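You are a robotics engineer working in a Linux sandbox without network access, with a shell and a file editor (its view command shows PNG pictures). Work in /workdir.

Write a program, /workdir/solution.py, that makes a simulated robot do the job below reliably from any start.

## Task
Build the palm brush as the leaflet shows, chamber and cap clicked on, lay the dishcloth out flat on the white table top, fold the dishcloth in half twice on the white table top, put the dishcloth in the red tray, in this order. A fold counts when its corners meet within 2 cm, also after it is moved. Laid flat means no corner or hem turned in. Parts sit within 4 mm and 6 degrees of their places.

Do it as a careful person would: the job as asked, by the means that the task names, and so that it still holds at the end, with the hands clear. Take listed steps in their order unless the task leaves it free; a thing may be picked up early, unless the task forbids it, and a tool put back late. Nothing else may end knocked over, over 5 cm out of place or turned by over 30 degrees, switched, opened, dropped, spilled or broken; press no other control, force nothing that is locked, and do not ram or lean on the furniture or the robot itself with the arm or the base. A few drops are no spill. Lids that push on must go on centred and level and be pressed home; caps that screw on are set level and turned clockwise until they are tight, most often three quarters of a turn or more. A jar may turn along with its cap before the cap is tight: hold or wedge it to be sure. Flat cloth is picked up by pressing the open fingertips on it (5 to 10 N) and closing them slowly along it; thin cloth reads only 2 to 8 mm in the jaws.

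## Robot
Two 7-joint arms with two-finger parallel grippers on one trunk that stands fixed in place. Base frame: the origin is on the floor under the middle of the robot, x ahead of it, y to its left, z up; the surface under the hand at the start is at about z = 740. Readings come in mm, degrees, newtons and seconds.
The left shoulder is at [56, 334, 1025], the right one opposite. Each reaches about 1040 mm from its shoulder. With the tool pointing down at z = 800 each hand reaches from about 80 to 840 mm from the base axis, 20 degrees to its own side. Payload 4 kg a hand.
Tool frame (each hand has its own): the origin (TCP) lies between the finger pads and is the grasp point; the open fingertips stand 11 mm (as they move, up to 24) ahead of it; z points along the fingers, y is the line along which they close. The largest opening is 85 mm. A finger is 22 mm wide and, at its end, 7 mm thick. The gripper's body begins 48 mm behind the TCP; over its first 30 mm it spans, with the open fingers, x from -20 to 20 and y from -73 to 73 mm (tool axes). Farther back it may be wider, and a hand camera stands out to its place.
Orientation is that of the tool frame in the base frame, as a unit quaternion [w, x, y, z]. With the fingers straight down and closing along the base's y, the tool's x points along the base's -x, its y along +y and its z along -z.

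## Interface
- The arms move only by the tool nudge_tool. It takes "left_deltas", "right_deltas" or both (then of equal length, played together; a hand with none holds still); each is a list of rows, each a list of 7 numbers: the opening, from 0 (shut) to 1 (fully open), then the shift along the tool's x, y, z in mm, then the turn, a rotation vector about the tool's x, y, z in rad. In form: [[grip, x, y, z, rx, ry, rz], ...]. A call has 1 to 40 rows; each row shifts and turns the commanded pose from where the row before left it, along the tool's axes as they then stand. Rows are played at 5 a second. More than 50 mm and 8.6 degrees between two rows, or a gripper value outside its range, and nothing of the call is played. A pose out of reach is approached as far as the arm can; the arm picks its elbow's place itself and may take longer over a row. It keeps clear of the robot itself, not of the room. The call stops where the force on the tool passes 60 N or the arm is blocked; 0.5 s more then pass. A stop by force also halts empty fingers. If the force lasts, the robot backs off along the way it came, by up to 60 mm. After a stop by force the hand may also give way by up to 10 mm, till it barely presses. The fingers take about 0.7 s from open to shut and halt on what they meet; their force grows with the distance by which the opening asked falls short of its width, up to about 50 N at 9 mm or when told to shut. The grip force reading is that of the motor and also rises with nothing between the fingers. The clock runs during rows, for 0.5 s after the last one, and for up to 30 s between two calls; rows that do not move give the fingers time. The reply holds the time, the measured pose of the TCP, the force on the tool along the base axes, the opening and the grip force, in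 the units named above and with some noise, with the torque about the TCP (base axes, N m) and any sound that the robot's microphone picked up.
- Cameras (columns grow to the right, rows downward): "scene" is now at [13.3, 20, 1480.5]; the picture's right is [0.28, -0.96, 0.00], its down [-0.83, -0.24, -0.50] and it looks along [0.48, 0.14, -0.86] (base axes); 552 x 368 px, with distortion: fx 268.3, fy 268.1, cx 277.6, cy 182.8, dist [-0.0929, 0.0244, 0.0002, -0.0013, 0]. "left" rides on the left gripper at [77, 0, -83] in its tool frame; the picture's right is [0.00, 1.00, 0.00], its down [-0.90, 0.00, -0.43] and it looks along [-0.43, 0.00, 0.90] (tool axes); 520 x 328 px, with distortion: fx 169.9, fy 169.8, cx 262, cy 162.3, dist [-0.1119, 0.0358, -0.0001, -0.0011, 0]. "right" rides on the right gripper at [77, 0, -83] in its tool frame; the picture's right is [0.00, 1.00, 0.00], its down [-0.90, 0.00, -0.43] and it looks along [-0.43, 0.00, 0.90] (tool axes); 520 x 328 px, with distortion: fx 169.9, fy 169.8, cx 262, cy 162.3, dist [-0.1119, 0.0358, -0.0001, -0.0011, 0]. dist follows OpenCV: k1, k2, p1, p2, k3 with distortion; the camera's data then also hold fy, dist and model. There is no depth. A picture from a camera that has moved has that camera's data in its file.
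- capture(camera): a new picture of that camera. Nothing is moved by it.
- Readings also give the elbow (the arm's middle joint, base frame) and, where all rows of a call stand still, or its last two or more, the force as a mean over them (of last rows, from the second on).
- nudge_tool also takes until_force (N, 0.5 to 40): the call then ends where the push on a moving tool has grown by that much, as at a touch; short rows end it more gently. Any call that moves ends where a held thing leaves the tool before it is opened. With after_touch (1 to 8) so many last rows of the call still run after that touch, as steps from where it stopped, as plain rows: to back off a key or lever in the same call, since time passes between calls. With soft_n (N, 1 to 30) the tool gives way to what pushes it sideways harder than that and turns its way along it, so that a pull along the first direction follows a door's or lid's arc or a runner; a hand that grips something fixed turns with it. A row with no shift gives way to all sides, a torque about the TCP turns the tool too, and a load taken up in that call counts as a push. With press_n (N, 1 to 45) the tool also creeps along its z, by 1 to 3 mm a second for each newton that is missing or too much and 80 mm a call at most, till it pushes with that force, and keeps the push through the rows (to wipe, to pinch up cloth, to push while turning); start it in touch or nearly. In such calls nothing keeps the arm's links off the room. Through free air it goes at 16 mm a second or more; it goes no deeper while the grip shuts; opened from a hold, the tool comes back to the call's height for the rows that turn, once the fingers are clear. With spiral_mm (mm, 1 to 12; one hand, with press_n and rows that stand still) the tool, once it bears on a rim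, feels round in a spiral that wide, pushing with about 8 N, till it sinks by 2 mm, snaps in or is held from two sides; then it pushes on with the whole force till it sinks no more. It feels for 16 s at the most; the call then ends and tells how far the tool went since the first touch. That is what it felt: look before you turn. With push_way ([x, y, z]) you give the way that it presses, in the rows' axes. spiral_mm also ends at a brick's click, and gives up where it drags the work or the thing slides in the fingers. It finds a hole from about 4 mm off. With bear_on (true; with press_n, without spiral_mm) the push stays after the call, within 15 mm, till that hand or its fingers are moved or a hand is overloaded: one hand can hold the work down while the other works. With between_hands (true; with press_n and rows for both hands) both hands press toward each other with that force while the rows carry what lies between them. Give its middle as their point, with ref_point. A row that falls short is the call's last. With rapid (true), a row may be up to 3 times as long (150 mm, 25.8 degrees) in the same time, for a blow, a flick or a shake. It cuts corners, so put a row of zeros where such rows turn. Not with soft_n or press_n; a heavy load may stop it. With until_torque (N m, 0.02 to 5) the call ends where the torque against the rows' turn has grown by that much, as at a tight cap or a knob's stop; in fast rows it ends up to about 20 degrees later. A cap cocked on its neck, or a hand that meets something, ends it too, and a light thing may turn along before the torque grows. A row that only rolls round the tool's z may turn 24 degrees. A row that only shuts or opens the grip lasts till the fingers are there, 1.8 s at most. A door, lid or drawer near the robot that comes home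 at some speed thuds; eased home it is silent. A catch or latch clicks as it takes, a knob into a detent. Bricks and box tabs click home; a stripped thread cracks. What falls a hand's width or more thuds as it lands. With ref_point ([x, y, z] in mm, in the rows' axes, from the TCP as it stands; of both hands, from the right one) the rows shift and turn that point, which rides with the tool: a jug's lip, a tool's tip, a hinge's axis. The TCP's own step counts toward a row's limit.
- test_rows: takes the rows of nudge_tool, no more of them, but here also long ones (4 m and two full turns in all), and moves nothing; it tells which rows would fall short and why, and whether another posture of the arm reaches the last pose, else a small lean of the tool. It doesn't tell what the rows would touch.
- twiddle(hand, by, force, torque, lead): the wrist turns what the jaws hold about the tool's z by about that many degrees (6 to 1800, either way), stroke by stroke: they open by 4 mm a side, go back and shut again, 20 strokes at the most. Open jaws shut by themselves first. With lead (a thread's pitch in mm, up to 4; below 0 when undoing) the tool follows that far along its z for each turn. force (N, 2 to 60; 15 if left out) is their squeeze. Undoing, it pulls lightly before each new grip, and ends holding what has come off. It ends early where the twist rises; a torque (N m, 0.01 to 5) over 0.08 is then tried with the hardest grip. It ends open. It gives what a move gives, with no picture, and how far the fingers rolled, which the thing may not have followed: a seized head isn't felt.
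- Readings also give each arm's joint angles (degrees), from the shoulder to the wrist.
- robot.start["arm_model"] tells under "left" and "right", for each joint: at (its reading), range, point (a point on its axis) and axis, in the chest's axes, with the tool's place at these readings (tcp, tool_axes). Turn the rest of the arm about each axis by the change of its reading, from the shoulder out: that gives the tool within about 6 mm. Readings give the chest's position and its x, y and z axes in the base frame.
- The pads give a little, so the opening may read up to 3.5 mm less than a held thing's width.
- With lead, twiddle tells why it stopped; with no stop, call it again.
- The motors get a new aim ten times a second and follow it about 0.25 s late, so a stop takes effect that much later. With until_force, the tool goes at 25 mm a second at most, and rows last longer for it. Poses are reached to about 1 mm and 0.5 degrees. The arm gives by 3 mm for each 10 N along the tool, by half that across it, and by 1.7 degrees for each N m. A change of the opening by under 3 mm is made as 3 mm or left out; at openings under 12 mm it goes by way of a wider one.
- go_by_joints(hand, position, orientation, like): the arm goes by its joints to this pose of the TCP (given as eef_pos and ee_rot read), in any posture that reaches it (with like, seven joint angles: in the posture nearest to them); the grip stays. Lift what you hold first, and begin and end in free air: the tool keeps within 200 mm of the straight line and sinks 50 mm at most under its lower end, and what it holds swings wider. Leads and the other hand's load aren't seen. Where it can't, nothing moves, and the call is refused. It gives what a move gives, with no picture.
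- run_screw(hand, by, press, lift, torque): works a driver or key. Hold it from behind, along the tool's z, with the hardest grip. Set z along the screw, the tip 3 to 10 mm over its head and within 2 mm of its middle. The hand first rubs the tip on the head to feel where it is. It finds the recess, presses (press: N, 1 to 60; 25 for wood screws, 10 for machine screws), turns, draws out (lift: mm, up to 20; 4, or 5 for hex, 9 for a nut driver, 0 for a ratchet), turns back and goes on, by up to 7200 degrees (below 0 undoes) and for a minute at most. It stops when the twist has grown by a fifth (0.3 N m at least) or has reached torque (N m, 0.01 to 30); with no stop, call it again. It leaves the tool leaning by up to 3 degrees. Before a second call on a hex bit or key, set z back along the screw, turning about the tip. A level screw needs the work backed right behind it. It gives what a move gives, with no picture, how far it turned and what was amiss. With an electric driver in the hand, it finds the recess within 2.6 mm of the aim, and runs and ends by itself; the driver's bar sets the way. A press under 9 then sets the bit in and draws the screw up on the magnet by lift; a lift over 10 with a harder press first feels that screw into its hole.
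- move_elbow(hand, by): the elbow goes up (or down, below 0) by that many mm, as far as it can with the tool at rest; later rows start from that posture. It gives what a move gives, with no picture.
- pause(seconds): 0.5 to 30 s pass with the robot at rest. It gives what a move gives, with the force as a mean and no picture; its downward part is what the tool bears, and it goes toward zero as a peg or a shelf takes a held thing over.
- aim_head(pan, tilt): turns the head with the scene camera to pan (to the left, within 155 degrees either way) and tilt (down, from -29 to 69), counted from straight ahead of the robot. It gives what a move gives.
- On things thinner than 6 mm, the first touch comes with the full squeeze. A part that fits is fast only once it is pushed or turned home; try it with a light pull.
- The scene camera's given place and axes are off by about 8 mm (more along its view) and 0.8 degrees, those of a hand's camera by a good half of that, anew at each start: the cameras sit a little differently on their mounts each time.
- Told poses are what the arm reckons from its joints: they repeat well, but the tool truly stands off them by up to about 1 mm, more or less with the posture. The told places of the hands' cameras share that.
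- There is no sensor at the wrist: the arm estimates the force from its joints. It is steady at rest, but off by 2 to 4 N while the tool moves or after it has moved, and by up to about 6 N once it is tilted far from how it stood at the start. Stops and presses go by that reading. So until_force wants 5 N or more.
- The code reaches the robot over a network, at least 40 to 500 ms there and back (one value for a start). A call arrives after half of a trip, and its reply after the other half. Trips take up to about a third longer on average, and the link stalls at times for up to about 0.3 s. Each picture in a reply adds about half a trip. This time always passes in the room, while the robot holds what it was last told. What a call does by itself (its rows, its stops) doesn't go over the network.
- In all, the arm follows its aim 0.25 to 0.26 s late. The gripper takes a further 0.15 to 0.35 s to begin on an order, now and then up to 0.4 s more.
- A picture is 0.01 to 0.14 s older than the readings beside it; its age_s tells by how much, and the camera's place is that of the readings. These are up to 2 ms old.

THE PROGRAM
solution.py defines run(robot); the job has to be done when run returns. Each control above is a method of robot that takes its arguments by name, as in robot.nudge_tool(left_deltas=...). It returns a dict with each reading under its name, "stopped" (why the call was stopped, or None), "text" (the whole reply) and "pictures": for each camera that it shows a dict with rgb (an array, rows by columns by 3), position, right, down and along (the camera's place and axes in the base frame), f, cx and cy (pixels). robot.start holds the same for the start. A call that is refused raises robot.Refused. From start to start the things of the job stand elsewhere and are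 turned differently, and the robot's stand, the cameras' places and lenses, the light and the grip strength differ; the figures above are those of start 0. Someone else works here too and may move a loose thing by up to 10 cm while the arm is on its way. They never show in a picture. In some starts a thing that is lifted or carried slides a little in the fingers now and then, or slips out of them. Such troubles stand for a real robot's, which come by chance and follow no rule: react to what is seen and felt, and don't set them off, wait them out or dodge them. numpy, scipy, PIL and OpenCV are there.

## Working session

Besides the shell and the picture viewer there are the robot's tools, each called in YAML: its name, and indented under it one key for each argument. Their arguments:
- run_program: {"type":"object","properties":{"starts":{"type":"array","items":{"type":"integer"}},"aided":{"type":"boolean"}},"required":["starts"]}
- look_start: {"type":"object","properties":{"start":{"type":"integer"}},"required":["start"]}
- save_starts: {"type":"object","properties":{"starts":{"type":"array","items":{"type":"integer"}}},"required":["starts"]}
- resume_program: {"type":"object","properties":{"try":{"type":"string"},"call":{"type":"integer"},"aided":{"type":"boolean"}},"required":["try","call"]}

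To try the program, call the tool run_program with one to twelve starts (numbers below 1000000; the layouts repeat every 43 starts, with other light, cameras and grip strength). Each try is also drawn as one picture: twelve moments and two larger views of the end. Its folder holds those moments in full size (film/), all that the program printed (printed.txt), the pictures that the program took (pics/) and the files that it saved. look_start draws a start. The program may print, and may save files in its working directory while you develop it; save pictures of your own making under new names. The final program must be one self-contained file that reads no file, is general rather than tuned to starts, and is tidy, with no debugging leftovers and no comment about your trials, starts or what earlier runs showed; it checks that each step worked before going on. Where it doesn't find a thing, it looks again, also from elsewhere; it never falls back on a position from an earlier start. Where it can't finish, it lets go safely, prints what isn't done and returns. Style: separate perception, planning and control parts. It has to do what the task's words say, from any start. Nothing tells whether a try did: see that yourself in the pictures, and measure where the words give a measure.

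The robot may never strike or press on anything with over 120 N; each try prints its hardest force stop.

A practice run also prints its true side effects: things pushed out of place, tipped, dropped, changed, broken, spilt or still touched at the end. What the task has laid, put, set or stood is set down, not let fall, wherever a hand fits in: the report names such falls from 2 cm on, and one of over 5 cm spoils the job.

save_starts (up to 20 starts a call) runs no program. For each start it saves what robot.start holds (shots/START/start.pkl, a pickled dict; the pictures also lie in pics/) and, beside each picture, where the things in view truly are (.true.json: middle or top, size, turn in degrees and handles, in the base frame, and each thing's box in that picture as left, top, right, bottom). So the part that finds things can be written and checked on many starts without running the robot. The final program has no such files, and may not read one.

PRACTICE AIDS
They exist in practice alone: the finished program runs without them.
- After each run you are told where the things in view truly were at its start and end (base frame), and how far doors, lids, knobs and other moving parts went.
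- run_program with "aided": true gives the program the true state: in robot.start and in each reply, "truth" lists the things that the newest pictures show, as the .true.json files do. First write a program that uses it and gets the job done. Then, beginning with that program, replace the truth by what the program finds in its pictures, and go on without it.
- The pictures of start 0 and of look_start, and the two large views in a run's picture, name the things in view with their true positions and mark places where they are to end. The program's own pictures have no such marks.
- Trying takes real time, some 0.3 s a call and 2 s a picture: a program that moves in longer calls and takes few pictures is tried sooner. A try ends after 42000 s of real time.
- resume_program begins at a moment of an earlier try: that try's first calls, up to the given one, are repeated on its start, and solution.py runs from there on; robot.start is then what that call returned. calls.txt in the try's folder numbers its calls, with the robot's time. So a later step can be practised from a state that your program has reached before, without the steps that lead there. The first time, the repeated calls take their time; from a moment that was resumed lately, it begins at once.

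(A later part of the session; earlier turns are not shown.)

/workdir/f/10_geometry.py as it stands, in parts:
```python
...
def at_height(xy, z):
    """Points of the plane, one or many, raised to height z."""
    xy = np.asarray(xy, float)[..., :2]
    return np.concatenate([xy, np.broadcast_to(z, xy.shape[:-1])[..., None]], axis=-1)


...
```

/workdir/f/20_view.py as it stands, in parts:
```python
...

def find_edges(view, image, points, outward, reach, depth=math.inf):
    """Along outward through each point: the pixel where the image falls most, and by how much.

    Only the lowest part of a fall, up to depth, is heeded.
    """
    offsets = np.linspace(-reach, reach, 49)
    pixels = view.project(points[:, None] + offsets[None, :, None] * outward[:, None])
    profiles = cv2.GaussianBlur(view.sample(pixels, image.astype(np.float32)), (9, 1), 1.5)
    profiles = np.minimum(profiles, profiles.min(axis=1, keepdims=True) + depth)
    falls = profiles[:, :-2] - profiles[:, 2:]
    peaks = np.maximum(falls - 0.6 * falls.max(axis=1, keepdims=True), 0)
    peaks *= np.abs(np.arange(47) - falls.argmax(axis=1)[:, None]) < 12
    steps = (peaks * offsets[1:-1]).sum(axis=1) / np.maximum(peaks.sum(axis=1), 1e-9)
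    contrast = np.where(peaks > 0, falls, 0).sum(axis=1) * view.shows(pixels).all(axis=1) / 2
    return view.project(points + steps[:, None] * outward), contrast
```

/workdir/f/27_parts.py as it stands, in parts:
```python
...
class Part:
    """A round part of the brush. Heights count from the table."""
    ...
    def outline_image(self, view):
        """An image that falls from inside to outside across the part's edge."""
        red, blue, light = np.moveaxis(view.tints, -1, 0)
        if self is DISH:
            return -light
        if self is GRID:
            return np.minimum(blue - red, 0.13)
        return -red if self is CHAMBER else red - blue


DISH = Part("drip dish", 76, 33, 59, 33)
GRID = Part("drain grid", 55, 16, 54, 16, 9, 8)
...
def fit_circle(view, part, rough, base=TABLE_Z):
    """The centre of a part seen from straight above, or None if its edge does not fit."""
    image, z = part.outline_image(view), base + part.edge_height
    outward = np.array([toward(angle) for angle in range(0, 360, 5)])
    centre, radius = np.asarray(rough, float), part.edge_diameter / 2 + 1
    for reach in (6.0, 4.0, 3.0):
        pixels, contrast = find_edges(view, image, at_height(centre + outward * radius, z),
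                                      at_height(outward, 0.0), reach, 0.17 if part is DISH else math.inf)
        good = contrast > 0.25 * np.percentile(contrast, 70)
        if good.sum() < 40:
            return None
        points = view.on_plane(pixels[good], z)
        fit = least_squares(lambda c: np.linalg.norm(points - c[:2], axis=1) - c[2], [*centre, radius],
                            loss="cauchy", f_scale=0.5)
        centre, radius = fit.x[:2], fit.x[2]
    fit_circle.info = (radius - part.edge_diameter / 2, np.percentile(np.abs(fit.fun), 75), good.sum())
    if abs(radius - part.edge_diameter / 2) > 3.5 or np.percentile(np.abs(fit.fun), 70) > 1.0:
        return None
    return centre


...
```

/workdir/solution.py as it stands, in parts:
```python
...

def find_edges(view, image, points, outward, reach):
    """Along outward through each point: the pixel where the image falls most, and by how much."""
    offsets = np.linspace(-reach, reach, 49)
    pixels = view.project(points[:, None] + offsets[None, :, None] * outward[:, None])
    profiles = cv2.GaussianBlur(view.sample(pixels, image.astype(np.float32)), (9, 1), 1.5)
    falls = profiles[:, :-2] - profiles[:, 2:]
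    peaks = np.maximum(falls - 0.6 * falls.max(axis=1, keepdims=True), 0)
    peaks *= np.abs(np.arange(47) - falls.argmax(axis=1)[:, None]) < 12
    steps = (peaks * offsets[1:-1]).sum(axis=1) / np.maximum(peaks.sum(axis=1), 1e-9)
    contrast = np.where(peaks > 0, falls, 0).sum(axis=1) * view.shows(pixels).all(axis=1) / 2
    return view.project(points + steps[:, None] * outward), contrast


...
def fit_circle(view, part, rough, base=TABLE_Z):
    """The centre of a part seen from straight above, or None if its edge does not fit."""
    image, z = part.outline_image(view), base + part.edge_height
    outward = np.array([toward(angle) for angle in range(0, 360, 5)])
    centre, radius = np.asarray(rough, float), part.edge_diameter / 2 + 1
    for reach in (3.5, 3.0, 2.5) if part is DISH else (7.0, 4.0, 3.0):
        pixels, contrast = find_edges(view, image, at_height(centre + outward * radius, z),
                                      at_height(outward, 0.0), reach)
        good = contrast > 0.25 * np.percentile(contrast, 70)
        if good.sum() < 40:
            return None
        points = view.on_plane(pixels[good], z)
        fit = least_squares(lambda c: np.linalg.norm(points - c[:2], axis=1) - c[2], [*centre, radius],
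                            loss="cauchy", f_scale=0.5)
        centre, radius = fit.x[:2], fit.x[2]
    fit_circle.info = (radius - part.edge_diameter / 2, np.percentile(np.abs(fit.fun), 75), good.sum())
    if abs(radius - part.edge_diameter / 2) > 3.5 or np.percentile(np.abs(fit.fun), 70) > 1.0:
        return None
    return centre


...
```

```bash
cd /workdir && python - <<'E'
import re
s=open('f/27_parts.py').read()
s=s.replace('DISH = Part("drip dish", 76, 33, 59, 33)','DISH = Part("drip dish", 76, 33, 76, 32)')
s=s.replace("            return -light\n","            return light\n")
s=s.replace("at_height(outward, 0.0), reach, 0.17 if part is DISH else math.inf)","at_height(outward, 0.0), reach)")
open('f/27_parts.py','w').write(s)
s=open('f/20_view.py').read()
s=s.replace('''def find_edges(view, image, points, outward, reach, depth=math.inf):
    """Along outward through each point: the pixel where the image falls most, and by how much.

    Only the lowest part of a fall, up to depth, is heeded.
    """''','''def find_edges(view, image, points, outward, reach):
    """Along outward through each point: the pixel where the image falls most, and by how much."""''')
s=s.replace("    profiles = np.minimum(profiles, profiles.min(axis=1, keepdims=True) + depth)\n","")
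open('f/20_view.py','w').write(s)
E
cat src/base.py
```

```text
import math, time, pickle, os
import numpy as np, cv2
from scipy.spatial.transform import Rotation as Rot

def quat2R(q): return Rot.from_quat([q[1],q[2],q[3],q[0]]).as_matrix()
def R2quat(R):
    x,y,z,w=Rot.from_matrix(R).as_quat(); return [w,x,y,z]
DOWN=np.array([[-1,0,0],[0,1,0],[0,0,-1.]])
def Rz(d): return Rot.from_euler('z',d,degrees=True).as_matrix()
def Ry(d): return Rot.from_euler('y',d,degrees=True).as_matrix()
def Rx(d): return Rot.from_euler('x',d,degrees=True).as_matrix()
def down(yaw=0,pitch=0,roll=0): return Rz(yaw)@DOWN@Ry(pitch)@Rx(roll)

class Bot:
    def __init__(s,robot):
        s.r=robot; s.last=robot.start; s.grip={h:min(1,robot.start[h+'_grip_width']/85) for h in('left','right')}
    def pose(s,h): return np.array(s.last[h+'_eef_pos'],float),quat2R(s.last[h+'_ee_rot'])
    def rows(s,h,way,step=40,turn=7.5):
        p,R=s.pose(h); rows=[]
        for w in way:
            q,S,g=w[:3]; st=w[3] if len(w)>3 else step
            q=p if q is None else np.array(q,float); S=R if S is None else S
            if g is None: g=s.grip[h]
            rv=Rot.from_matrix(R.T@S).as_rotvec()
            n=max(1,int(math.ceil(max(np.linalg.norm(q-p)/st,np.degrees(np.linalg.norm(rv))/turn))))
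            g0=s.grip[h]
            for i in range(n):
                Ri=R@Rot.from_rotvec(rv*i/n).as_matrix()
                rows.append([float(g0+(g-g0)*(i+1)/n)]+list(map(float,Ri.T@(q-p)/n))+list(map(float,rv/n)))
            s.grip[h]=g; p,R=q,S
        return rows
    def play(s,h,rows,**kw):
        for i in range(0,len(rows),40):
            s.last=s.r.nudge_tool(**{h+'_deltas':rows[i:i+40]},**kw)
            if s.last['stopped']: break
        return s.last
    def go(s,h,p=None,R=None,g=None,step=40,**kw):
        return s.play(h,s.rows(h,[(p,R,g)],step),**kw)
    def cap(s,c,name=None):
        r=s.r.capture(camera=c); s.last={**s.last,**r}
        pic=r['pictures'][c]
        if name:
            pickle.dump({'pic':pic,'truth':r.get('truth'),'read':{k:v for k,v in r.items() if k not in('pictures','truth')}},open(name+'.pkl','wb'))
        return pic
def T(r):
    t=r['truth']
    if isinstance(t,dict) and 'things' in t: t=t['things']
    return {x['name']:x for x in t}
def st(b,h,tag=''):
    l=b.last; print(tag,l['time'],l[h+'_eef_pos'],'F',l[h+'_wrist_force'],'w',l[h+'_grip_width'],l[h+'_grasp_force'],[x[:220] for x in l['text'].split('\n') if not x.startswith(('left_','right_','time','chest','head','right joints','left joints'))])
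def reach(w): return math.sqrt(57.15**2-(w/2-5.8)**2)-33.05
def rows2(b,way,step=30,turn=6):
    """way: list of {hand:(p,R,g)} (optional key 'step')"""
    cur={h:b.pose(h) for h in('left','right')}
    hands=sorted({h for w in way for h in w if h!='step'})
    rows={h:[] for h in hands}
    for w in way:
        tg={}; n=1; stp=w.get('step',step)
        for h in hands:
            p,R=cur[h]; q,S,g=w.get(h,(None,None,None))
            q=p if q is None else np.array(q,float); S=R if S is None else S; g=b.grip[h] if g is None else g
            rv=Rot.from_matrix(R.T@S).as_rotvec(); tg[h]=(q,S,g,rv)
            n=max(n,int(math.ceil(max(np.linalg.norm(q-p)/stp,np.degrees(np.linalg.norm(rv))/turn))))
        for h in hands:
            p,R=cur[h]; q,S,g,rv=tg[h]; g0=b.grip[h]
            for i in range(n):
                Ri=R@Rot.from_rotvec(rv*i/n).as_matrix()
                rows[h].append([float(min(1,max(0,g0+(g-g0)*(i+1)/n)))]+list(map(float,Ri.T@(q-p)/n))+list(map(float,rv/n)))
            b.grip[h]=g; cur[h]=(q,S)
    return rows
def go2(b,way,step=30,turn=6,**kw):
    if isinstance(way,dict): way=[way]
    rows=rows2(b,way,step,turn); n=len(next(iter(rows.values())))
    for i in range(0,n,40):
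        b.last=b.r.nudge_tool(**{h+'_deltas':r[i:i+40] for h,r in rows.items()},**kw)
        x=[x[:200] for x in b.last['text'].split('\n') if 'reach' in x or 'stopped' in x or 'heard' in x]
        if x: print('  !',b.last['time'],x)
        if b.last['stopped']: break
    return b.last
def cl(b,tag=''):
    t=T(b.last).get('dishcloth')
    print('  cloth',tag,b.last['time'],t and ([[int(v) for v in c] for c in t['own_corners']],t['top_z'],t['lies_open'],{k:v for k,v in t.items() if k not in('own_corners','top_z','lies_open','corners','name','box')}))
    return t
def pinch(b,h,xy,R,w0=40,f=7,n=10,z0=790,zt=740):
    b.go(h,[xy[0],xy[1],z0],R,w0/85)
    b.go(h,[xy[0],xy[1],zt+reach(w0)-8],R,step=4,until_force=5)
    z=b.pose(h)[0][2]
    b.play(h,[[w0/85,0,0,0,0,0,0]]*2+[[w0/85*(1-(i+1)/n),0,0,0,0,0,0] for i in range(n)]+[[0,0,0,0,0,0,0]]*2,press_n=f)
    b.grip[h]=0
    st(b,h,f'pinch (tip {z-reach(w0):.1f})')
def corners(b): return np.array(T(b.last)['dishcloth']['own_corners'])
def unit(v): v=np.array(v,float); return v/np.linalg.norm(v)
def ang(v): return math.degrees(math.atan2(v[1],v[0]))
def yaw_for(closing,lo=-180):
    """yaw in [lo,lo+180) whose closing line is along vector"""
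    return (ang(closing)-90-lo)%180+lo
def wipe(b,h,xy,d,dist,R,f=3,g=0.15):
    b.go(h,[*xy,790],R,g)
    b.go(h,[*xy,757],R,step=4,until_force=5); z=b.pose(h)[0][2]
    n=int(math.ceil(dist/8)); v=R.T@np.array([d[0],d[1],0])*dist/n
    b.play(h,[[g,*map(float,v),0,0,0]]*n,press_n=f); st(b,h,f'wipe z{z:.1f}')
    p=b.pose(h)[0]; b.go(h,[p[0],p[1],800],R)
def pinch2(b,h,xy,R,w0=30,f=7,ws=None,shift=0,z0=780,zt=740,quiet=False):
    """shift: tool-y travel during closing"""
    b.go(h,[xy[0],xy[1],z0],R,w0/85)
    b.go(h,[xy[0],xy[1],zt+reach(w0)-6],R,step=4,until_force=5)
    z=b.pose(h)[0][2]; t0=b.last['time']
    if ws is None: ws=[w for w in np.arange(w0-6,12,-6)]+[0]
    rows=[[w0/85,0,0,0,0,0,0]]; wp=w0
    for w in ws:
        rows.append([w/85,0,shift*(wp-w)/w0,0,0,0,0]); wp=w
    rows+=[[0,0,0,0,0,0,0]]*2
    b.play(h,rows,press_n=f); b.grip[h]=0
    if not quiet: st(b,h,f'pinch (tip {z-reach(w0):.1f}, {b.last["time"]-t0:.1f}s)')
def rel(b,h,k,d):
    c=corners(b)[k]; p=b.pose(h)[0]; e=c-p
    return f'corner rel tip: out {e[:2]@d:.0f} side {e[0]*d[1]-e[1]*d[0]:.0f} up {e[2]+24:.0f}  w {b.last[h+"_grip_width"]} f {b.last[h+"_grasp_force"]}'
def sides(b):
    c=corners(b); return [int(np.linalg.norm(c[i]-c[(i+1)%4])) for i in range(4)],[int(np.linalg.norm(c[i]-c[i+2])) for i in range(2)]
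SH={'left':np.array([56,334.]),'right':np.array([56,-334.])}
def leaned(h,xy,yaw,lim=700):
    v=np.array(xy[:2])-SH[h]; r=np.linalg.norm(v); a=math.degrees(math.asin(min(0.7,max(0,(r-lim)/300))))
    u=v/r
    return Rot.from_rotvec(np.radians(a)*np.array([u[1],-u[0],0])).as_matrix()@down(yaw)
def tcp_for(tip,R,w=0): return np.array(tip,float)-R[:,2]*reach(w)
def pinch3(b,h,tip,R,w0,press=1.8,z0=755,rows=None):
    """position-controlled pinch; tip=xy"""
    b.go(h,tcp_for([*tip,z0],R,w0),R,w0/85)
    b.go(h,tcp_for([*tip,734],R,w0),R,step=4,until_force=5)
    zt=(b.pose(h)[0]+R[:,2]*reach(w0))[2]
    n=rows or max(2,int(w0/7)); ws=list(np.linspace(w0,12,n))[1:]+[0]
    rr=[[w0/85,0,0,press,0,0,0]]; wp=w0
    for w in ws:
        rr.append([w/85,0,0,float(reach(wp)-reach(w))-0.02,0,0,0]); wp=w
    rr+=[[0,0,0,0,0,0,0]]*3
    t0=b.last['time']; b.play(h,rr); b.grip[h]=0
    return f"tip{zt:.1f} F{b.last[h+'_wrist_force'][2]} t{b.last['time']-t0:.1f} {b.last['stopped'] or ''}"
def tipof(b,h,w=0):
    p,R=b.pose(h); return p+R[:,2]*reach(w)
def lean_for(h,xy,d,lim=705):
    """orientation closing along d, pitched only as needed for reach"""
    lo=-200 if h=='right' else -215
    R=down(yaw_for(d,lo)); v=np.array(xy[:2])-SH[h]; x=R[:2,0]
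    for a in range(0,45,2):
        for s in (1,-1):
            S=R@Ry(s*a)
            if np.linalg.norm(v-310*S[:2,2])<=lim: return S
    return S
def diag(c,k): return unit(unit(c[k]-c[(k+1)%4])+unit(c[k]-c[k-1]))
def tips(d):
    return {h:(tcp_for(v[0],v[1]),v[1],v[2] if len(v)>2 else None) for h,v in d.items()}
def gap(b,i,j): c=corners(b); return [int(x) for x in c[i]-c[j]]
def pinch3(b,h,tip,R,w0,press=1.5,z0=752):
    b.go(h,tcp_for([*tip,z0],R,w0),R,w0/85)
    b.go(h,tcp_for([*tip,732],R,w0),R,step=4,until_force=5)
    zt=tipof(b,h,w0)[2]; up=R.T@[0,0,1.]
    rr=[[w0/85,*map(float,-up*press),0,0,0]]; wp=w0
    for w in ([24,4.5] if w0<50 else [w0-20,24,4.5]):
        rr.append([w/85,0,0,float(reach(wp)-reach(w)),0,0,0]); wp=w
    b.play(h,rr)
    b.play(h,[[wp/85,*map(float,up*(press+1.5)),0,0,0]])
    b.play(h,[[0,0,0,0,0,0,0]]); b.grip[h]=0
    return f"tip{zt:.1f} j7 {b.last[h+'_joint angles'][6]}"
def lean_for(h,xy,d,lim=705):
    v=np.array(xy[:2])-SH[h]; az=ang(v)
    lo=az-178 if h=='right' else az-8
    R=down(yaw_for(d,lo))
    for a in range(0,45,2):
        for s in (1,-1):
            S=R@Ry(s*a)
            if np.linalg.norm(v-310*S[:2,2])<=lim: return S
    return S
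def startno():
    import re
    m=re.findall(r'start(\d+)',os.getcwd()); return int(m[-1]) if m else -1
def rolled(R,d,deg):
    """tilt so that the finger on the +d side is lower"""
    return Rot.from_rotvec(np.radians(deg)*np.array([-d[1],d[0],0])).as_matrix()@R
def pinch4(b,h,tip,R,w0,mode,z0=756):
    b.go(h,tcp_for([*tip,z0],R,w0),R,w0/85)
    b.go(h,tcp_for([*tip,730],R,w0),R,step=4,until_force=5)
    zt=tipof(b,h,w0)[2]; up=R.T@[0,0,1.]; t0=b.last['time']; F0=b.last[h+'_wrist_force'][2]
    if mode[0]=='pos':
        _,press,ws=mode
        rr=[[w0/85,*map(float,-up*press),0,0,0]]; wp=w0
        for w in ws:
            rr.append([w/85,0,0,float(reach(wp)-reach(w)),0,0,0]); wp=w
        b.play(h,rr)
    else:
        _,f,ws=mode; press=1.5
        b.play(h,[[w0/85,0,0,0,0,0,0]]*2+[[w/85,0,0,0,0,0,0] for w in ws],press_n=f); wp=ws[-1]
    F1=b.last[h+'_wrist_force'][2]; z1=tipof(b,h,wp)[2]; t1=b.last['time']; w1=b.last[h+'_grip_width']
    b.play(h,[[wp/85,*map(float,up*(press+1.5)),0,0,0]])
    b.play(h,[[0,0,0,0,0,0,0]]); b.grip[h]=0
    return f"tip{zt:.1f}>{z1:.1f} F{F0}>{F1} w{w1} t{t1-t0:.1f}"
def pinch5(b,G,w0=40,f=8,z0=748):
    """G: {hand:(tip xy,R)}"""
    go2(b,{h:(tcp_for([*G[h][0],z0],G[h][1],w0),G[h][1],w0/85) for h in G})
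    ws=[w0]*4+[w for w in np.arange(w0-7,11,-7)]+[7]
    t0=b.last['time']
    b.last=b.r.nudge_tool(**{h+'_deltas':[[float(w)/85,0,0,0,0,0,0] for w in ws] for h in G},press_n=f)
    s={h:f"tip{tipof(b,h,7)[2]:.1f} F{b.last[h+'_wrist_force'][2]} w{b.last[h+'_grip_width']} t{b.last['time']-t0:.1f}" for h in G}
    b.last=b.r.nudge_tool(**{h+'_deltas':[[7/85,0,0,-2.5,0,0,0]] for h in G})
    b.last=b.r.nudge_tool(**{h+'_deltas':[[0,0,0,0,0,0,0]] for h in G})
    for h in G: b.grip[h]=0
    return s
def grasp_for(h,c,d,a=30,w0=40,roll=2.5):
    P=np.array(c[:2])-d*(a-w0/2); return P,rolled(lean_for(h,P,d),d,roll)
def rot(axis,deg): return Rot.from_rotvec(np.radians(deg)*unit(axis)).as_matrix()
def U3(v): return np.array([v[0],v[1],0.])
def show(b,tag):
    c=corners(b); t=T(b.last)['dishcloth']; print(tag,b.last['time'],[[int(x) for x in k] for k in c],sides(b)[0],t['top_z'],t['lies_open'])
def grasp_yaw(c,d,yaw,a=36,w0=46,roll=2,pitch=0):
    """yaw: wanted yaw (nearest one that closes along d is taken)"""
    P=np.array(c[:2])-d*(a-w0/2); return P,rolled(down(yaw_for(d,yaw-90),pitch),d,roll)
def turn_over(R,D,d2,t,theta):
    a=(ang(-d2)-ang(D)+180)%360-180
    Y=Rz(a*t); o=Y@U3(D)
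    return rot([o[1],-o[0],0],theta*t)@Y@R
def pinch6(b,G,w0,thick,f=8):
    """G: {hand:(tip xy,R level,d)}; roll keeps the outer finger on the table"""
    def ro(w): return math.degrees(math.asin(min(thick/(w+7),0.22)))
    R={h:rolled(G[h][1],G[h][2],ro(w0)) for h in G}
    go2(b,{h:(tcp_for([*G[h][0],745+thick],R[h],w0),R[h],w0/85) for h in G})
    ws=[w0]*4+[w for w in np.arange(w0-7,11+thick,-7)]+[4+2*thick]; rows={}
    for h in G:
        d=G[h][2]; ax=R[h].T@[-d[1],d[0],0]; wp=w0; rr=[]
        for w in ws:
            a=math.radians(ro(max(w,22))-ro(max(wp,22))); rv=ax*a; wp=w
            sh=-np.cross(rv,[0,0,22])
            rr.append([float(w)/85,*map(float,sh),*map(float,rv)])
        rows[h+'_deltas']=rr
    b.last=b.r.nudge_tool(**rows,press_n=f)
    s={h:f"tip{tipof(b,h,7)[2]:.1f} F{b.last[h+'_wrist_force'][2]} w{b.last[h+'_grip_width']}" for h in G}
    b.last=b.r.nudge_tool(**{h+'_deltas':[[ws[-1]/85,0,0,-2.5,0,0,0]] for h in G})
    b.last=b.r.nudge_tool(**{h+'_deltas':[[0,0,0,0,0,0,0]] for h in G})
    for h in G: b.grip[h]=0; s[h]+=f" > w{b.last[h+'_grip_width']} f{b.last[h+'_grasp_force']}"
    return s
def spread(b):
    c=corners(b); return max(np.linalg.norm(p-q) for p in c for q in c).round(), max(np.linalg.norm((p-q)[:2]) for p in c for q in c).round()
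def pinch7(b,G,w0,f=10,wend=9,z0=748):
    go2(b,{h:(tcp_for([*G[h][0],z0],G[h][1],w0),G[h][1],w0/85) for h in G})
    ws=[w0]*4+[w for w in np.arange(w0-7,wend+4,-7)]+[wend]
    b.last=b.r.nudge_tool(**{h+'_deltas':[[float(w)/85,0,0,0,0,0,0] for w in ws] for h in G},press_n=f)
    s={h:f"tip{tipof(b,h,7)[2]:.1f} w{b.last[h+'_grip_width']}" for h in G}
    b.last=b.r.nudge_tool(**{h+'_deltas':[[wend/85,0,0,-.3*f,0,0,0]] for h in G})
    b.last=b.r.nudge_tool(**{h+'_deltas':[[0,0,0,0,0,0,0]] for h in G})
    for h in G: b.grip[h]=0; s[h]+=f" > w{b.last[h+'_grip_width']} f{b.last[h+'_grasp_force']}"
    for k in range(2):
        W=[h for h in G if b.last[h+'_grasp_force']<25]
        if not W: break
        b.last=b.r.nudge_tool(**{h+'_deltas':[[(b.last[h+'_grip_width']+3.5)/85,0,0,0,0,0,0]] for h in W})
        for h in W: s[h]+=f" (w{b.last[h+'_grip_width']} f{b.last[h+'_grasp_force']})"
        b.last=b.r.nudge_tool(**{h+'_deltas':[[0,0,0,0,0,0,0]] for h in W})
        for h in W: s[h]+=f" > w{b.last[h+'_grip_width']} f{b.last[h+'_grasp_force']}"
    return s
def pitched(P,R,toward,deg):
    """lean the wrist toward a horizontal direction about the closing axis; keep touching corner at P"""
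    x=R[:,0]; s=1 if x[:2]@toward>0 else -1
    S=R@Ry(-s*deg)
    return P-unit(x[:2])*s*min(9,deg*1.5),S
def sweep(b,h,corner,d,yaw,zs=744.5,inset=72,w1=70,roll=-3,f=5):
    R=rolled(down(yaw_for(d,yaw-90)),d,roll); P=np.array(corner[:2])-d*inset
    go2(b,tips({h:([*P,800],R,0)}),turn=8,step=45)
    go2(b,tips({h:([*P,zs+3],R,0)}),step=15)
    ws=[0,0,0]+list(np.linspace(0,w1,9)[1:]); rr=[]; wp=0
    for w in ws:
        rr.append([float(w)/85,0,float(np.sign(R[:2,1]@d)*(w-wp)/2),float(reach(wp)-reach(w)),0,0,0]); wp=w
    b.play(h,rr,press_n=f); b.grip[h]=w1/85
    return R
def dab(b,h,xy,R,zs=744.5,f=12):
    go2(b,{h:(b.pose(h)[0]*[1,1,0]+[0,0,810],None,None)})
    go2(b,tips({h:([*xy,785],R,0)}))
    go2(b,tips({h:([*xy,zs+3],R,0)}),step=10)
    b.play(h,[[0]*7]*4,press_n=f)
    go2(b,{h:(b.pose(h)[0]+[0,0,40],None,None)})
def leanto(h,tip,R,lim=715):
    """tilt R toward own shoulder until the wrist is in reach"""
    s=np.array([*SH[h],1025.]); v=unit(np.array(tip[:2])-s[:2])
    for a in range(0,60,2):
        S=rot([v[1],-v[0],0],a)@R
        if np.linalg.norm(np.array(tip)-333*S[:,2]-s)<=lim: break
    return S
def pinch8(b,G,w0,f=25,wend=14,z0=748,dw=8):
    go2(b,{h:(tcp_for([*G[h][0],z0],G[h][1],w0),G[h][1],w0/85) for h in G})
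    ws=[w0]*4+[w for w in np.arange(w0-dw,wend+3.5,-dw)]+[wend]; t0=b.last['time']
    b.last=b.r.nudge_tool(**{h+'_deltas':[[float(w)/85,0,0,0,0,0,0] for w in ws] for h in G},press_n=f)
    s={h:f"t{b.last['time']-t0:.1f} tip{tipof(b,h,wend)[2]:.1f} w{b.last[h+'_grip_width']} F{b.last[h+'_wrist_force'][2]}" for h in G}
    b.last=b.r.nudge_tool(**{h+'_deltas':[[wend/85,0,0,-1.5,0,0,0]] for h in G})
    for h in G: s[h]+=f" > tip{tipof(b,h,wend)[2]:.1f} w{b.last[h+'_grip_width']} F{b.last[h+'_wrist_force'][2]}"
    b.last=b.r.nudge_tool(**{h+'_deltas':[[0,0,0,0,0,0,0]] for h in G})
    for h in G: b.grip[h]=0; s[h]+=f" > w{b.last[h+'_grip_width']} f{b.last[h+'_grasp_force']}"
    return s
def runno():
    import re
    return int(re.findall(r'(\d+)_start\d+',os.getcwd())[-1])
def pinch9(b,G,w0,f=10,wend=5,z0=748,dw=7,up=0):
    go2(b,{h:(tcp_for([*G[h][0],z0],G[h][1],w0),G[h][1],w0/85) for h in G})
    ws=[w0]*4+[w for w in np.arange(w0-dw,wend+3.5,-dw)]+[wend]; t0=b.last['time']
    b.last=b.r.nudge_tool(**{h+'_deltas':[[float(w)/85,0,0,0,0,0,0] for w in ws] for h in G},press_n=f)
    s={h:f"t{b.last['time']-t0:.1f} tip{tipof(b,h,wend)[2]:.1f} w{b.last[h+'_grip_width']} f{b.last[h+'_grasp_force']}" for h in G}
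    b.last=b.r.nudge_tool(**{h+'_deltas':[[0,0,0,-up,0,0,0]] for h in G})
    for h in G: b.grip[h]=0; s[h]+=f" > w{b.last[h+'_grip_width']} f{b.last[h+'_grasp_force']}"
    for k in range(2):
        W=[h for h in G if b.last[h+'_grasp_force']<25]
        if not W: break
        b.last=b.r.nudge_tool(**{h+'_deltas':[[(b.last[h+'_grip_width']+3.2)/85,0,0,0,0,0,0]] for h in W})
        b.last=b.r.nudge_tool(**{h+'_deltas':[[0,0,0,0,0,0,0]] for h in W})
        for h in W: s[h]+=f" >> w{b.last[h+'_grip_width']} f{b.last[h+'_grasp_force']}"
    return s
SG={'left':1,'right':-1}; H=('left','right')
def dirv(a): return np.array([math.cos(math.radians(a)),math.sin(math.radians(a))])
def unwrap(h,p,yaw):
    az=ang(np.array(p[:2])-SH[h])
    return az+(yaw-az)%360 if h=='left' else az-(az-yaw)%360
def yaw_of(R): return ang(R[:2,1])-90
def spin(b,want):
    rows={}
    for h,y in want.items():
        p,R=b.pose(h); rows[h]=y-unwrap(h,p,yaw_of(R))
    n=int(max(abs(v) for v in rows.values())/22)+1
    b.last=b.r.nudge_tool(**{h+'_deltas':[[b.grip[h],0,0,0,0,0,-math.radians(v)/n]]*n for h,v in rows.items()})
def wristd(h,tip,R): return np.linalg.norm(np.array(tip)-333*R[:,2]-[*SH[h],1025.])
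def bar(m,z,th,s,fwd=None,lean=0,pitch=(0,0)):
    """hands on a line (right->left = th), cameras outward; lean: wrists toward fwd"""
    v=dirv(th); out={}
    for h,pt in zip(H,pitch):
        p=[*(np.array(m)+v*SG[h]*s/2),z]; R=down(th+180 if h=='left' else th,-pt)
        if fwd is not None:
            for a in range(int(lean),60):
                S=rot([-fwd[1],fwd[0],0],a)@R
                if wristd(h,p,S)<722: break
            else: S=rot([-fwd[1],fwd[0],0],lean)@R
            R=S
        out[h]=(p,R)
    return out
def pin(B): return {h:(np.array(B[h][0][:2]),B[h][1]) for h in B}
def unpinch(b,h,w1,f=6):
    ws=[8,8]+list(np.arange(14,w1+1,7))
    b.last=b.r.nudge_tool(**{h+'_deltas':[[float(w)/85,0,0,0,0,0,0] for w in ws]},press_n=f); b.grip[h]=ws[-1]/85
def trials(b,L):
    h='right'
    go2(b,{'left':([450,200,1000],down(200),None)},turn=8,step=45)
    for k,(ins,dy,w0,f,roll) in enumerate(L):
        b.cap('scene'); c=corners(b)[:,:2]; e=unit(c[0]-c[1]); n=np.array([-e[1],e[0]]); M=(c[0]+c[1])/2
        R=down(ang(n)+dy)@Rx(roll); G={h:(M+n*ins,R)}
        if k==0: go2(b,tips({h:([*G[h][0],830],down(60),w0/85)}),turn=8)
        go2(b,tips({h:([*G[h][0],790],R,w0/85)}),turn=8); b.cap('right'); s0=sides(b)[0]; ov=-((c[2]+c[3])/2-M)@n
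        s=pinch9(b,G,w0,f)[h]; p=b.pose(h)[0]; s1=sides(b)[0]
        go2(b,{h:(p+[0,0,45],None,None)},step=15); s2=sides(b)[0]; b.cap('right')
        print(L[k],f'over{ov:.0f}',s[s.index('>'):],s0[::2],s1[::2],s2[::2])
        go2(b,{h:(p+[0,0,3],None,None)},step=15); unpinch(b,h,w0+8)
        go2(b,{h:(p+[0,0,50],None,None)})
def gather(b,G,w0,f=10,wend=8,z0=747):
    go2(b,{h:(tcp_for([*G[h][0],z0],G[h][1],w0),G[h][1],w0/85) for h in G})
    ws=[w0]*4+[w for w in np.arange(w0-7,wend+3.5,-7)]+[wend]
    b.last=b.r.nudge_tool(**{h+'_deltas':[[float(w)/85,0,0,0,0,0,0] for w in ws] for h in G},press_n=f)
    for h in G: b.grip[h]=wend/85
    go2(b,{h:(tcp_for([*G[h][0],750],G[h][1],wend),G[h][1],None) for h in G})
def fold2(b,ins=12,w1=40,w2=40,S=None):
    b.cap('scene')
    c=corners(b)[:,:2]; e=unit(c[0]+c[3]-c[1]-c[2]); n=np.array([-e[1],e[0]]); th=ang(n); s=147-12-ins; m=c.mean(0)+n*(ins+s/2); pt=(4,0)
    G=pin(bar(m,0,th,s,pitch=pt))
    go2(b,tips(bar(m,790,th,s,pitch=pt)))
    if w1: gather(b,G,w1); print(sides(b)[0])
    print(pinch9(b,G,w2,10)); show(b,'pinched'); b.cap('right')
    go2(b,tips(bar(m,885,th,s,pitch=pt)),step=20); show(b,'up'); b.cap('right')
    f=dirv(0); S=np.array([480.,m[1]])
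    go2(b,tips(bar(S-f*190,885,90,s,pitch=pt)),step=25)
    go2(b,[tips(bar(S-f*t,z,90,s,f,l,pt)) for t,z,l in((150,858,0),(25,774,8),(0,751,12))],step=15); show(b,'laid')
    go2(b,{h:(None,None,30/85) for h in H})
    go2(b,[tips(bar(S+f*t,z,90,s,f,l,pt)) for t,z,l in((25,770,12),(25,800,5),(-50,830,0))],step=12); show(b,'fold2'); print(spread(b))
    b.cap('left'); b.cap('right')
def relc(b):
    c=corners(b); return [[int(round(x)) for x in (k-c[0])[:2]] for k in c[1:]], spread(b)[0]
def regrasp(b,Sx,y,s,w0,lean,z,mode,pt=(4,0)):
    f=dirv(0); m=np.array([Sx,y])
    go2(b,tips(bar(m,800,90,s,f,lean,pt))|{},step=30)
    B=bar(m,z,90,s,f,lean,pt)
    go2(b,{h:(None,None,w0/85) for h in H})
    if mode=='press':
        r=pinch9(b,pin(B),w0,8,z0=z)
    else:
        go2(b,{h:(tcp_for(B[h][0],B[h][1],w0),B[h][1],None) for h in H},step=15)
        ws=list(np.arange(w0-7,10,-7))+[0]
        go2(b,[{h:(tcp_for(np.array(B[h][0])+[0,0,0 if w else 2],B[h][1],w),B[h][1],w/85) for h in H} for w in ws]+[{h:(None,None,0) for h in H}]*3)
        r={h:(b.last[h+'_grip_width'],b.last[h+'_grasp_force']) for h in H}
    print(mode,w0,lean,z,r,relc(b))
def relay(b,m0,S,s,zf=740,pt=(4,0),lead=190):
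    f=dirv(0)
    go2(b,[tips(bar(m0-f*50,820,90,s,pitch=pt)),tips(bar(m0-f*100,885,90,s,pitch=pt))],step=20); print('up',relc(b))
    go2(b,tips(bar(S-f*lead,890,90,s,pitch=pt)),step=25)
    go2(b,[tips(bar(S-f*t,zf+z,90,s,f,l,pt)) for t,z,l in((150,118,0),(25,34,8),(0,11,12))],step=15); print('laid',relc(b))
    go2(b,{h:(None,None,30/85) for h in H})
    go2(b,[tips(bar(S+f*t,zf+z,90,s,f,l,pt)) for t,z,l in((18,30,12),(18,60,5),(-30,90,0))],step=12); print('done',relc(b)); t=T(b.last)['dishcloth']; print({k:t[k] for k in('centre','size','top_z')})
def fold2v(b,mode,w1=40,w2=40,ins=12,up=20,dx=0,f=10):
    b.cap('scene')
    c=corners(b)[:,:2]; e=unit(c[0]+c[3]-c[1]-c[2]); n=np.array([-e[1],e[0]]); th=ang(n); s=147-12-ins; m=c.mean(0)+n*(ins+s/2)+e*dx; pt=(4,0)
    G=pin(bar(m,0,th,s,pitch=pt)); print(mode,w1,w2,ins,up,dx,f,relc(b))
    go2(b,tips(bar(m,790,th,s,pitch=pt)))
    sh=lambda r:{h:v[v.index(' w'):] for h,v in r.items()}
    if mode=='two': gather(b,G,w1,f); print(sides(b)[0]); r=pinch9(b,G,w2,f)
    if mode=='one': r=pinch9(b,G,w2,f)
    if mode=='tent':
        r=pinch9(b,{'left':G['left']},w1,f); go2(b,{'left':(b.pose('left')[0]+[0,0,up],None,None)},step=10); print(sides(b)[0]); b.cap('right')
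        r|=pinch9(b,{'right':G['right']},w2,f)
    print(sh(r),sides(b)[0]); b.cap('right')
    go2(b,tips(bar(m,885,th,s,pitch=pt)),step=20); b.cap('right')
    f=dirv(0); S=np.array([480.,m[1]])
    go2(b,tips(bar(S-f*190,885,90,s,pitch=pt)),step=25)
    go2(b,[tips(bar(S-f*t,z,90,s,f,l,pt)) for t,z,l in((150,858,0),(25,774,8),(0,751,12))],step=15)
    go2(b,{h:(None,None,30/85) for h in H})
    go2(b,[tips(bar(S+f*t,z,90,s,f,l,pt)) for t,z,l in((25,770,12),(25,800,5),(-50,830,0))],step=12); print('fold2',relc(b))
    b.cap('right')
def clamp(b,B,w0,dz=0):
    """close in free air, fingertips staying where they are"""
    ws=list(np.arange(w0-8,10,-8))+[0]
    go2(b,[{h:(tcp_for(np.array(B[h][0])+[0,0,0 if w else dz],B[h][1],w),B[h][1],w/85) for h in B} for w in ws]+[{h:(None,None,0) for h in B}]*3)
    return {h:(b.last[h+'_grip_width'],b.last[h+'_grasp_force']) for h in B}
def fold2w(b,up=20,w2=40,deep=0,lay='far',ins=12,dx=0,f=10,w1=40,both=True):
    b.cap('scene')
    c=corners(b)[:,:2]; e=unit(c[0]+c[3]-c[1]-c[2]); n=np.array([-e[1],e[0]]); th=ang(n); s=147-12-ins; m=c.mean(0)+n*(ins+s/2)+e*dx; pt=(4,0)
    G=pin(bar(m,0,th,s,pitch=pt)); print(up,w2,deep,lay,ins,dx,f)
    go2(b,tips(bar(m,790,th,s,pitch=pt)))
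    sh=lambda r:{h:v[v.index(' w'):] for h,v in r.items()}
    r=pinch9(b,{'left':G['left']},w1,f); go2(b,{'left':(b.pose('left')[0]+[0,0,up],None,None)},step=10)
    r|=pinch9(b,{'right':G['right']},w2,f)
    print(sh(r),sides(b)[0])
    if deep:
        go2(b,tips(bar(m,752+deep,th,s,pitch=pt)),step=12)
        for h in ('right','left') if both else ('right',):
            B={h:bar(m,752,th,s,pitch=pt)[h]}
            go2(b,{h:(None,None,40/85)}); 
            if h=='right': b.cap('right')
            go2(b,{h:(tcp_for(B[h][0],B[h][1],40),B[h][1],None)},step=12); print(clamp(b,B,40),sides(b)[0])
    b.cap('right')
    go2(b,tips(bar(m,895,th,s,pitch=pt)),step=20); b.cap('right'); print('hang',corners(b)[:,2],np.round(corners(b)[:,0]-m[0]))
    zt=885-deep*.8
    if lay=='far':
        f=dirv(0); S=np.array([480.-deep,m[1]])
        go2(b,tips(bar(S-f*190,zt,90,s,pitch=pt)),step=25)
        go2(b,[tips(bar(S-f*t,z,90,s,f,l,pt)) for t,z,l in((150,zt-27,0),(25,774,8),(0,751,12))],step=15)
        go2(b,{h:(None,None,30/85) for h in H})
        go2(b,[tips(bar(S+f*t,z,90,s,f,l,pt)) for t,z,l in((25+deep,770,12),(25+deep,800,5),(-50,830,0))],step=12)
    else:
        f=dirv(180); S=np.array([570.,m[1]+20])
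        go2(b,tips(bar(S-f*180,zt,90,s,f,40,pt)),step=25)
        go2(b,[tips(bar(S-f*t,z,90,s,f,l,pt)) for t,z,l in((140,zt-27,45),(25,774,48),(0,755,48))],step=15); print('laid',relc(b))
        go2(b,{h:(None,None,20/85) for h in H})
        go2(b,[tips(bar(S+f*t,z,90,s,f,l,pt)) for t,z,l in((22+deep,772,45),(22+deep,800,30),(-70,830,20))],step=12)
    print('fold2',relc(b))
    b.cap('right')
def fold2g(b,up=20,wa=70,wb=36,f=6,zc=748,ins=12,dx=0,w1=40,dw=7):
    b.cap('scene')
    c=corners(b)[:,:2]; e=unit(c[0]+c[3]-c[1]-c[2]); n=np.array([-e[1],e[0]]); th=ang(n); s=147-12-ins; m=c.mean(0)+n*(ins+s/2)+e*dx; pt=(4,0)
    G=pin(bar(m,0,th,s,pitch=pt)); print(up,wa,wb,f,zc,ins,dx)
    go2(b,tips(bar(m,790,th,s,pitch=pt)))
    r=pinch9(b,{'left':G['left']},w1,10); go2(b,{'left':(b.pose('left')[0]+[0,0,up],None,None)},step=10)
    h='right'; P,R=G[h]
    go2(b,{h:(None,None,wa/85)}); go2(b,{h:(tcp_for([*P,748],R,wa),R,None)})
    ws=[wa]*4+list(np.arange(wa-dw,wb+3.1,-dw))+[wb]
    b.last=b.r.nudge_tool(right_deltas=[[float(w)/85,0,0,0,0,0,0] for w in ws],press_n=f); b.grip[h]=wb/85; print('gathered',sides(b)[0]); b.cap('right')
    go2(b,{h:(tcp_for([*P,zc],R,wb),R,None)}); print('lifted',sides(b)[0])
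    print(clamp(b,{h:([*P,zc],R)},wb),sides(b)[0]); b.cap('right')
    go2(b,tips(bar(m,895,th,s,pitch=pt)),step=20); b.cap('right'); print('hang',corners(b)[:,2],np.round(corners(b)[:,0]-m[0]))
    zt=880; f=dirv(180); S=np.array([570.,m[1]+20])
    go2(b,tips(bar(S-f*180,zt,90,s,f,40,pt)),step=25)
    go2(b,[tips(bar(S-f*t,z,90,s,f,l,pt)) for t,z,l in((140,zt-27,45),(25,774,48),(0,755,48))],step=15)
    go2(b,{h:(None,None,20/85) for h in H})
    go2(b,[tips(bar(S+f*t,z,90,s,f,l,pt)) for t,z,l in((30,775,45),(30,800,30),(-70,830,20))],step=12)
    print('fold2',relc(b))
    b.cap('right')
```

```bash
cd /workdir && cat src/exp14.py; echo ------; cat src/exp16.py; echo -----; cat src/exp34.py; echo ----; cat src/exp40.py; echo; cat src/exp38.py; cat tools/truth.py
```

```text
def run(robot):
    b=Bot(robot)
    t=T(robot.start)['dishcloth']
    c=np.array(t['own_corners'])[:,:2]; m=np.array(t['centre'][:2])
    robot.aim_head(pan=-25,tilt=60)
    D={'right':unit(c[2]-m),'left':unit(c[3]-m)}; K={'right':2,'left':3}
    G={h:grasp_for(h,c[K[h]],D[h]) for h in K}
    go2(b,tips({h:([*G[h][0],850],G[h][1],40/85) for h in K}))
    s=pinch5(b,G)
    go2(b,tips({h:([*G[h][0],850],G[h][1]) for h in K}))
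    for h in K: print(h,s[h],rel(b,h,K[h],D[h]))
    x0=310; yc=-250
    R={'right':lean_for('right',[x0+290,yc-130],[1,-1]),'left':lean_for('left',[x0+290,yc+130],[1,1])}
    def W(x,z,s): return tips({'right':([x,yc-s/2,z],R['right']),'left':([x,yc+s/2,z],R['left'])})
    s=240
    go2(b,W(500,1050,s)); go2(b,W(x0-20,1050,s))
    f0=b.last['right_wrist_force'][1]-b.last['left_wrist_force'][1]
    while s<280:
        s+=8; go2(b,W(x0-20,1050,s)); f=b.last['right_wrist_force'][1]-b.last['left_wrist_force'][1]; print(s,round(f-f0,1),sides(b))
        if f-f0>6: break
    s-=8
    b.cap('scene')
    go2(b,[W(x0-10,1030,s),W(x0+130,885,s)],step=20); cl(b)
    go2(b,[W(x0+255,760,s),W(x0+280,746,s)],step=15); cl(b)
    go2(b,{h:(None,None,35/85) for h in K}); cl(b)
    go2(b,W(x0+280,800,s)); cl(b); print(sides(b)); b.cap('scene'); b.cap('left'); b.cap('right')
------
def show(b,tag):
    b.cap('scene') if 0 else None
    c=corners(b); print(tag,b.last['time'],[[int(x) for x in k] for k in c],sides(b),T(b.last)['dishcloth']['top_z'])
def run(robot):
    b=Bot(robot); b.cap('scene')
    K={'right':2,'left':3}
    b.last=robot.pause(seconds=8); show(b,'wait')
    c=corners(b)[:,:2]
    D={h:diag(c,K[h]) for h in K}
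    R={h:lean_for(h,c[K[h]],D[h]) for h in K}
    P={h:c[K[h]]-D[h]*10 for h in K}
    def W(P,z,g): return {h:(tcp_for([*P[h],z],R[h],g),R[h],g/85) for h in K}
    go2(b,W(P,775,0)); go2(b,W(P,746,0),step=6)
    b.last=robot.nudge_tool(**{h+'_deltas':[[0]*7]*15 for h in K},press_n=15); show(b,'pressed')
    go2(b,W(P,790,0)); show(b,'after press'); b.cap('left'); b.cap('right')
    # stroke
    c=corners(b)[:,:2]
    P={h:c[K[h]]-D[h]*32 for h in K}
    go2(b,W(P,760,0)); go2(b,W(P,745,0),step=6)
    rows={}
    for h in K:
        v=R[h].T@U3(D[h])
        rows[h+'_deltas']=[[0]*7]*3+[[(i+1)*8/85,*map(float,v*4),0,0,0] for i in range(6)]
    b.last=robot.nudge_tool(**rows,press_n=5); show(b,'stroked')
    for h in K: b.grip[h]=48/85
    go2(b,{h:(b.pose(h)[0]+[0,0,45],None,None) for h in K}); show(b,'after'); b.cap('left'); b.cap('right')
    b.last=robot.pause(seconds=3); show(b,'wait')
-----
def run(robot):
    b=Bot(robot); b.cap('scene')
    c=corners(b)[:,:2]; v=unit(c[0]+c[3]-c[1]-c[2]); m=c.mean(0); th=ang(v); s=296-24
    go2(b,tips({'left':([m[0],m[1]+150,860],down(20)),'right':([m[0],m[1]-150,860],down(-90))}),turn=8); spin(b,{'left':270,'right':-270})
    go2(b,tips(bar(m,790,th,s)))
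    print(pinch9(b,pin(bar(m,0,th,s)),40,8)); show(b,'pinched')
    f=dirv(95); S=np.array([460.,-185])
    go2(b,tips(bar(m,895,th,s)),step=20); show(b,'up')
    go2(b,[tips(bar((m+S-f*180)/2,900,50,s,dirv(140))),tips(bar(S-f*185,895,5,s,f))],step=25); show(b,'turned'); b.cap('scene')
    go2(b,[tips(bar(S-f*t,z,5,s,f,l)) for t,z,l in((150,872,5),(25,772,18),(0,749,25))],step=15)
    go2(b,{h:(None,None,26/85) for h in H})
    go2(b,[tips(bar(S+f*t,z,5,s,f,l)) for t,z,l in((20,762,25),(20,810,10))],step=12); show(b,'fold1'); print(gap(b,0,3),gap(b,1,2))
    c=corners(b)[:,:2]; e=unit(c[0]+c[3]-c[1]-c[2]); n=np.array([-e[1],e[0]]); th=ang(n); m=c.mean(0)+n*72; s=120
    go2(b,[tips(bar(m,850,50,250,dirv(140))),tips(bar(m,820,th,s,pitch=(6,0)))],turn=8); b.cap('left'); b.cap('right')
    print(pinch9(b,pin(bar(m+n*1.5,0,th,s+3,pitch=(4,0))),40,10)); show(b,'pinched')
    s+=3; pt=(4,0)
    go2(b,tips(bar(m,895,th,s,pitch=pt)),step=20); show(b,'up'); b.cap('right')
    f=dirv(0); S=np.array([480.,m[1]])
    go2(b,tips(bar(S-f*190,895,90,s,pitch=pt)),step=25); show(b,'shift')
    go2(b,[tips(bar(S-f*t,z,90,s,f,l,pt)) for t,z,l in((150,872,0),(25,774,8),(0,751,12))],step=15); show(b,'laid')
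    go2(b,{h:(None,None,26/85) for h in H})
    go2(b,[tips(bar(S+f*t,z,90,s,f,l,pt)) for t,z,l in((10,770,12),(-30,830,0))],step=12); show(b,'fold2'); print(spread(b))
    b.cap('scene'); b.cap('left'); b.cap('right')
----
def run(robot):
    b=Bot(robot); b.cap('scene'); t=T(b.last)['dishcloth']; print(t['corners'],t['top_z'],relc(b))
    o=np.array(t['corners']); xs=o[:,0].max(); y=corners(b)[:,1].mean()+72; pt=(4,0); s=116
    for d in (10,24,38,52,70):
        m=np.array([xs-d,y])
        go2(b,tips({h:(*v,0) for h,v in bar(m,785,90,s,pitch=pt).items()}))
        go2(b,tips(bar(m,750,90,s,pitch=pt)),step=12)
        b.last=robot.nudge_tool(left_deltas=[[0]*7]*3,right_deltas=[[0]*7]*3,press_n=12); z=tipof(b,'right')[2]; r=relc(b)
        go2(b,tips(bar(m,785,90,s,pitch=pt))); t=T(b.last)['dishcloth']; print(d,round(z,1),r,relc(b),t['top_z'],np.array(t['corners'])[:,0].max(),corners(b)[:,2])
    go2(b,tips({h:(*v,.7) for h,v in bar(m-[0,30],800,90,s,pitch=pt).items()})); b.cap('right')

def run(robot):
    b=Bot(robot); b.cap('scene'); t=T(b.last)['dishcloth']; print(t); print(relc(b))
    y=corners(b)[:,1].mean()+72; S=np.array([480.,y])
    for k,(dx,w0,lean,z,mode) in enumerate([(5,44,10,749,'free'),(2,44,5,748,'press'),(5,44,10,749,'free')]):
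        regrasp(b,480+dx,y,110,w0,lean,z,mode); b.cap('right')
        relay(b,S,S,110); b.cap('right')
import json,pickle
def truth(i):
    T={}
    for c in ['scene','left','right']:
        for t in json.load(open(f'/workdir/shots/{i}/pics/000_{c}.true.json'))['things']: T[t['name']]=t
    return T
def start(i): return pickle.load(open(f'/workdir/shots/{i}/start.pkl','rb'))
```

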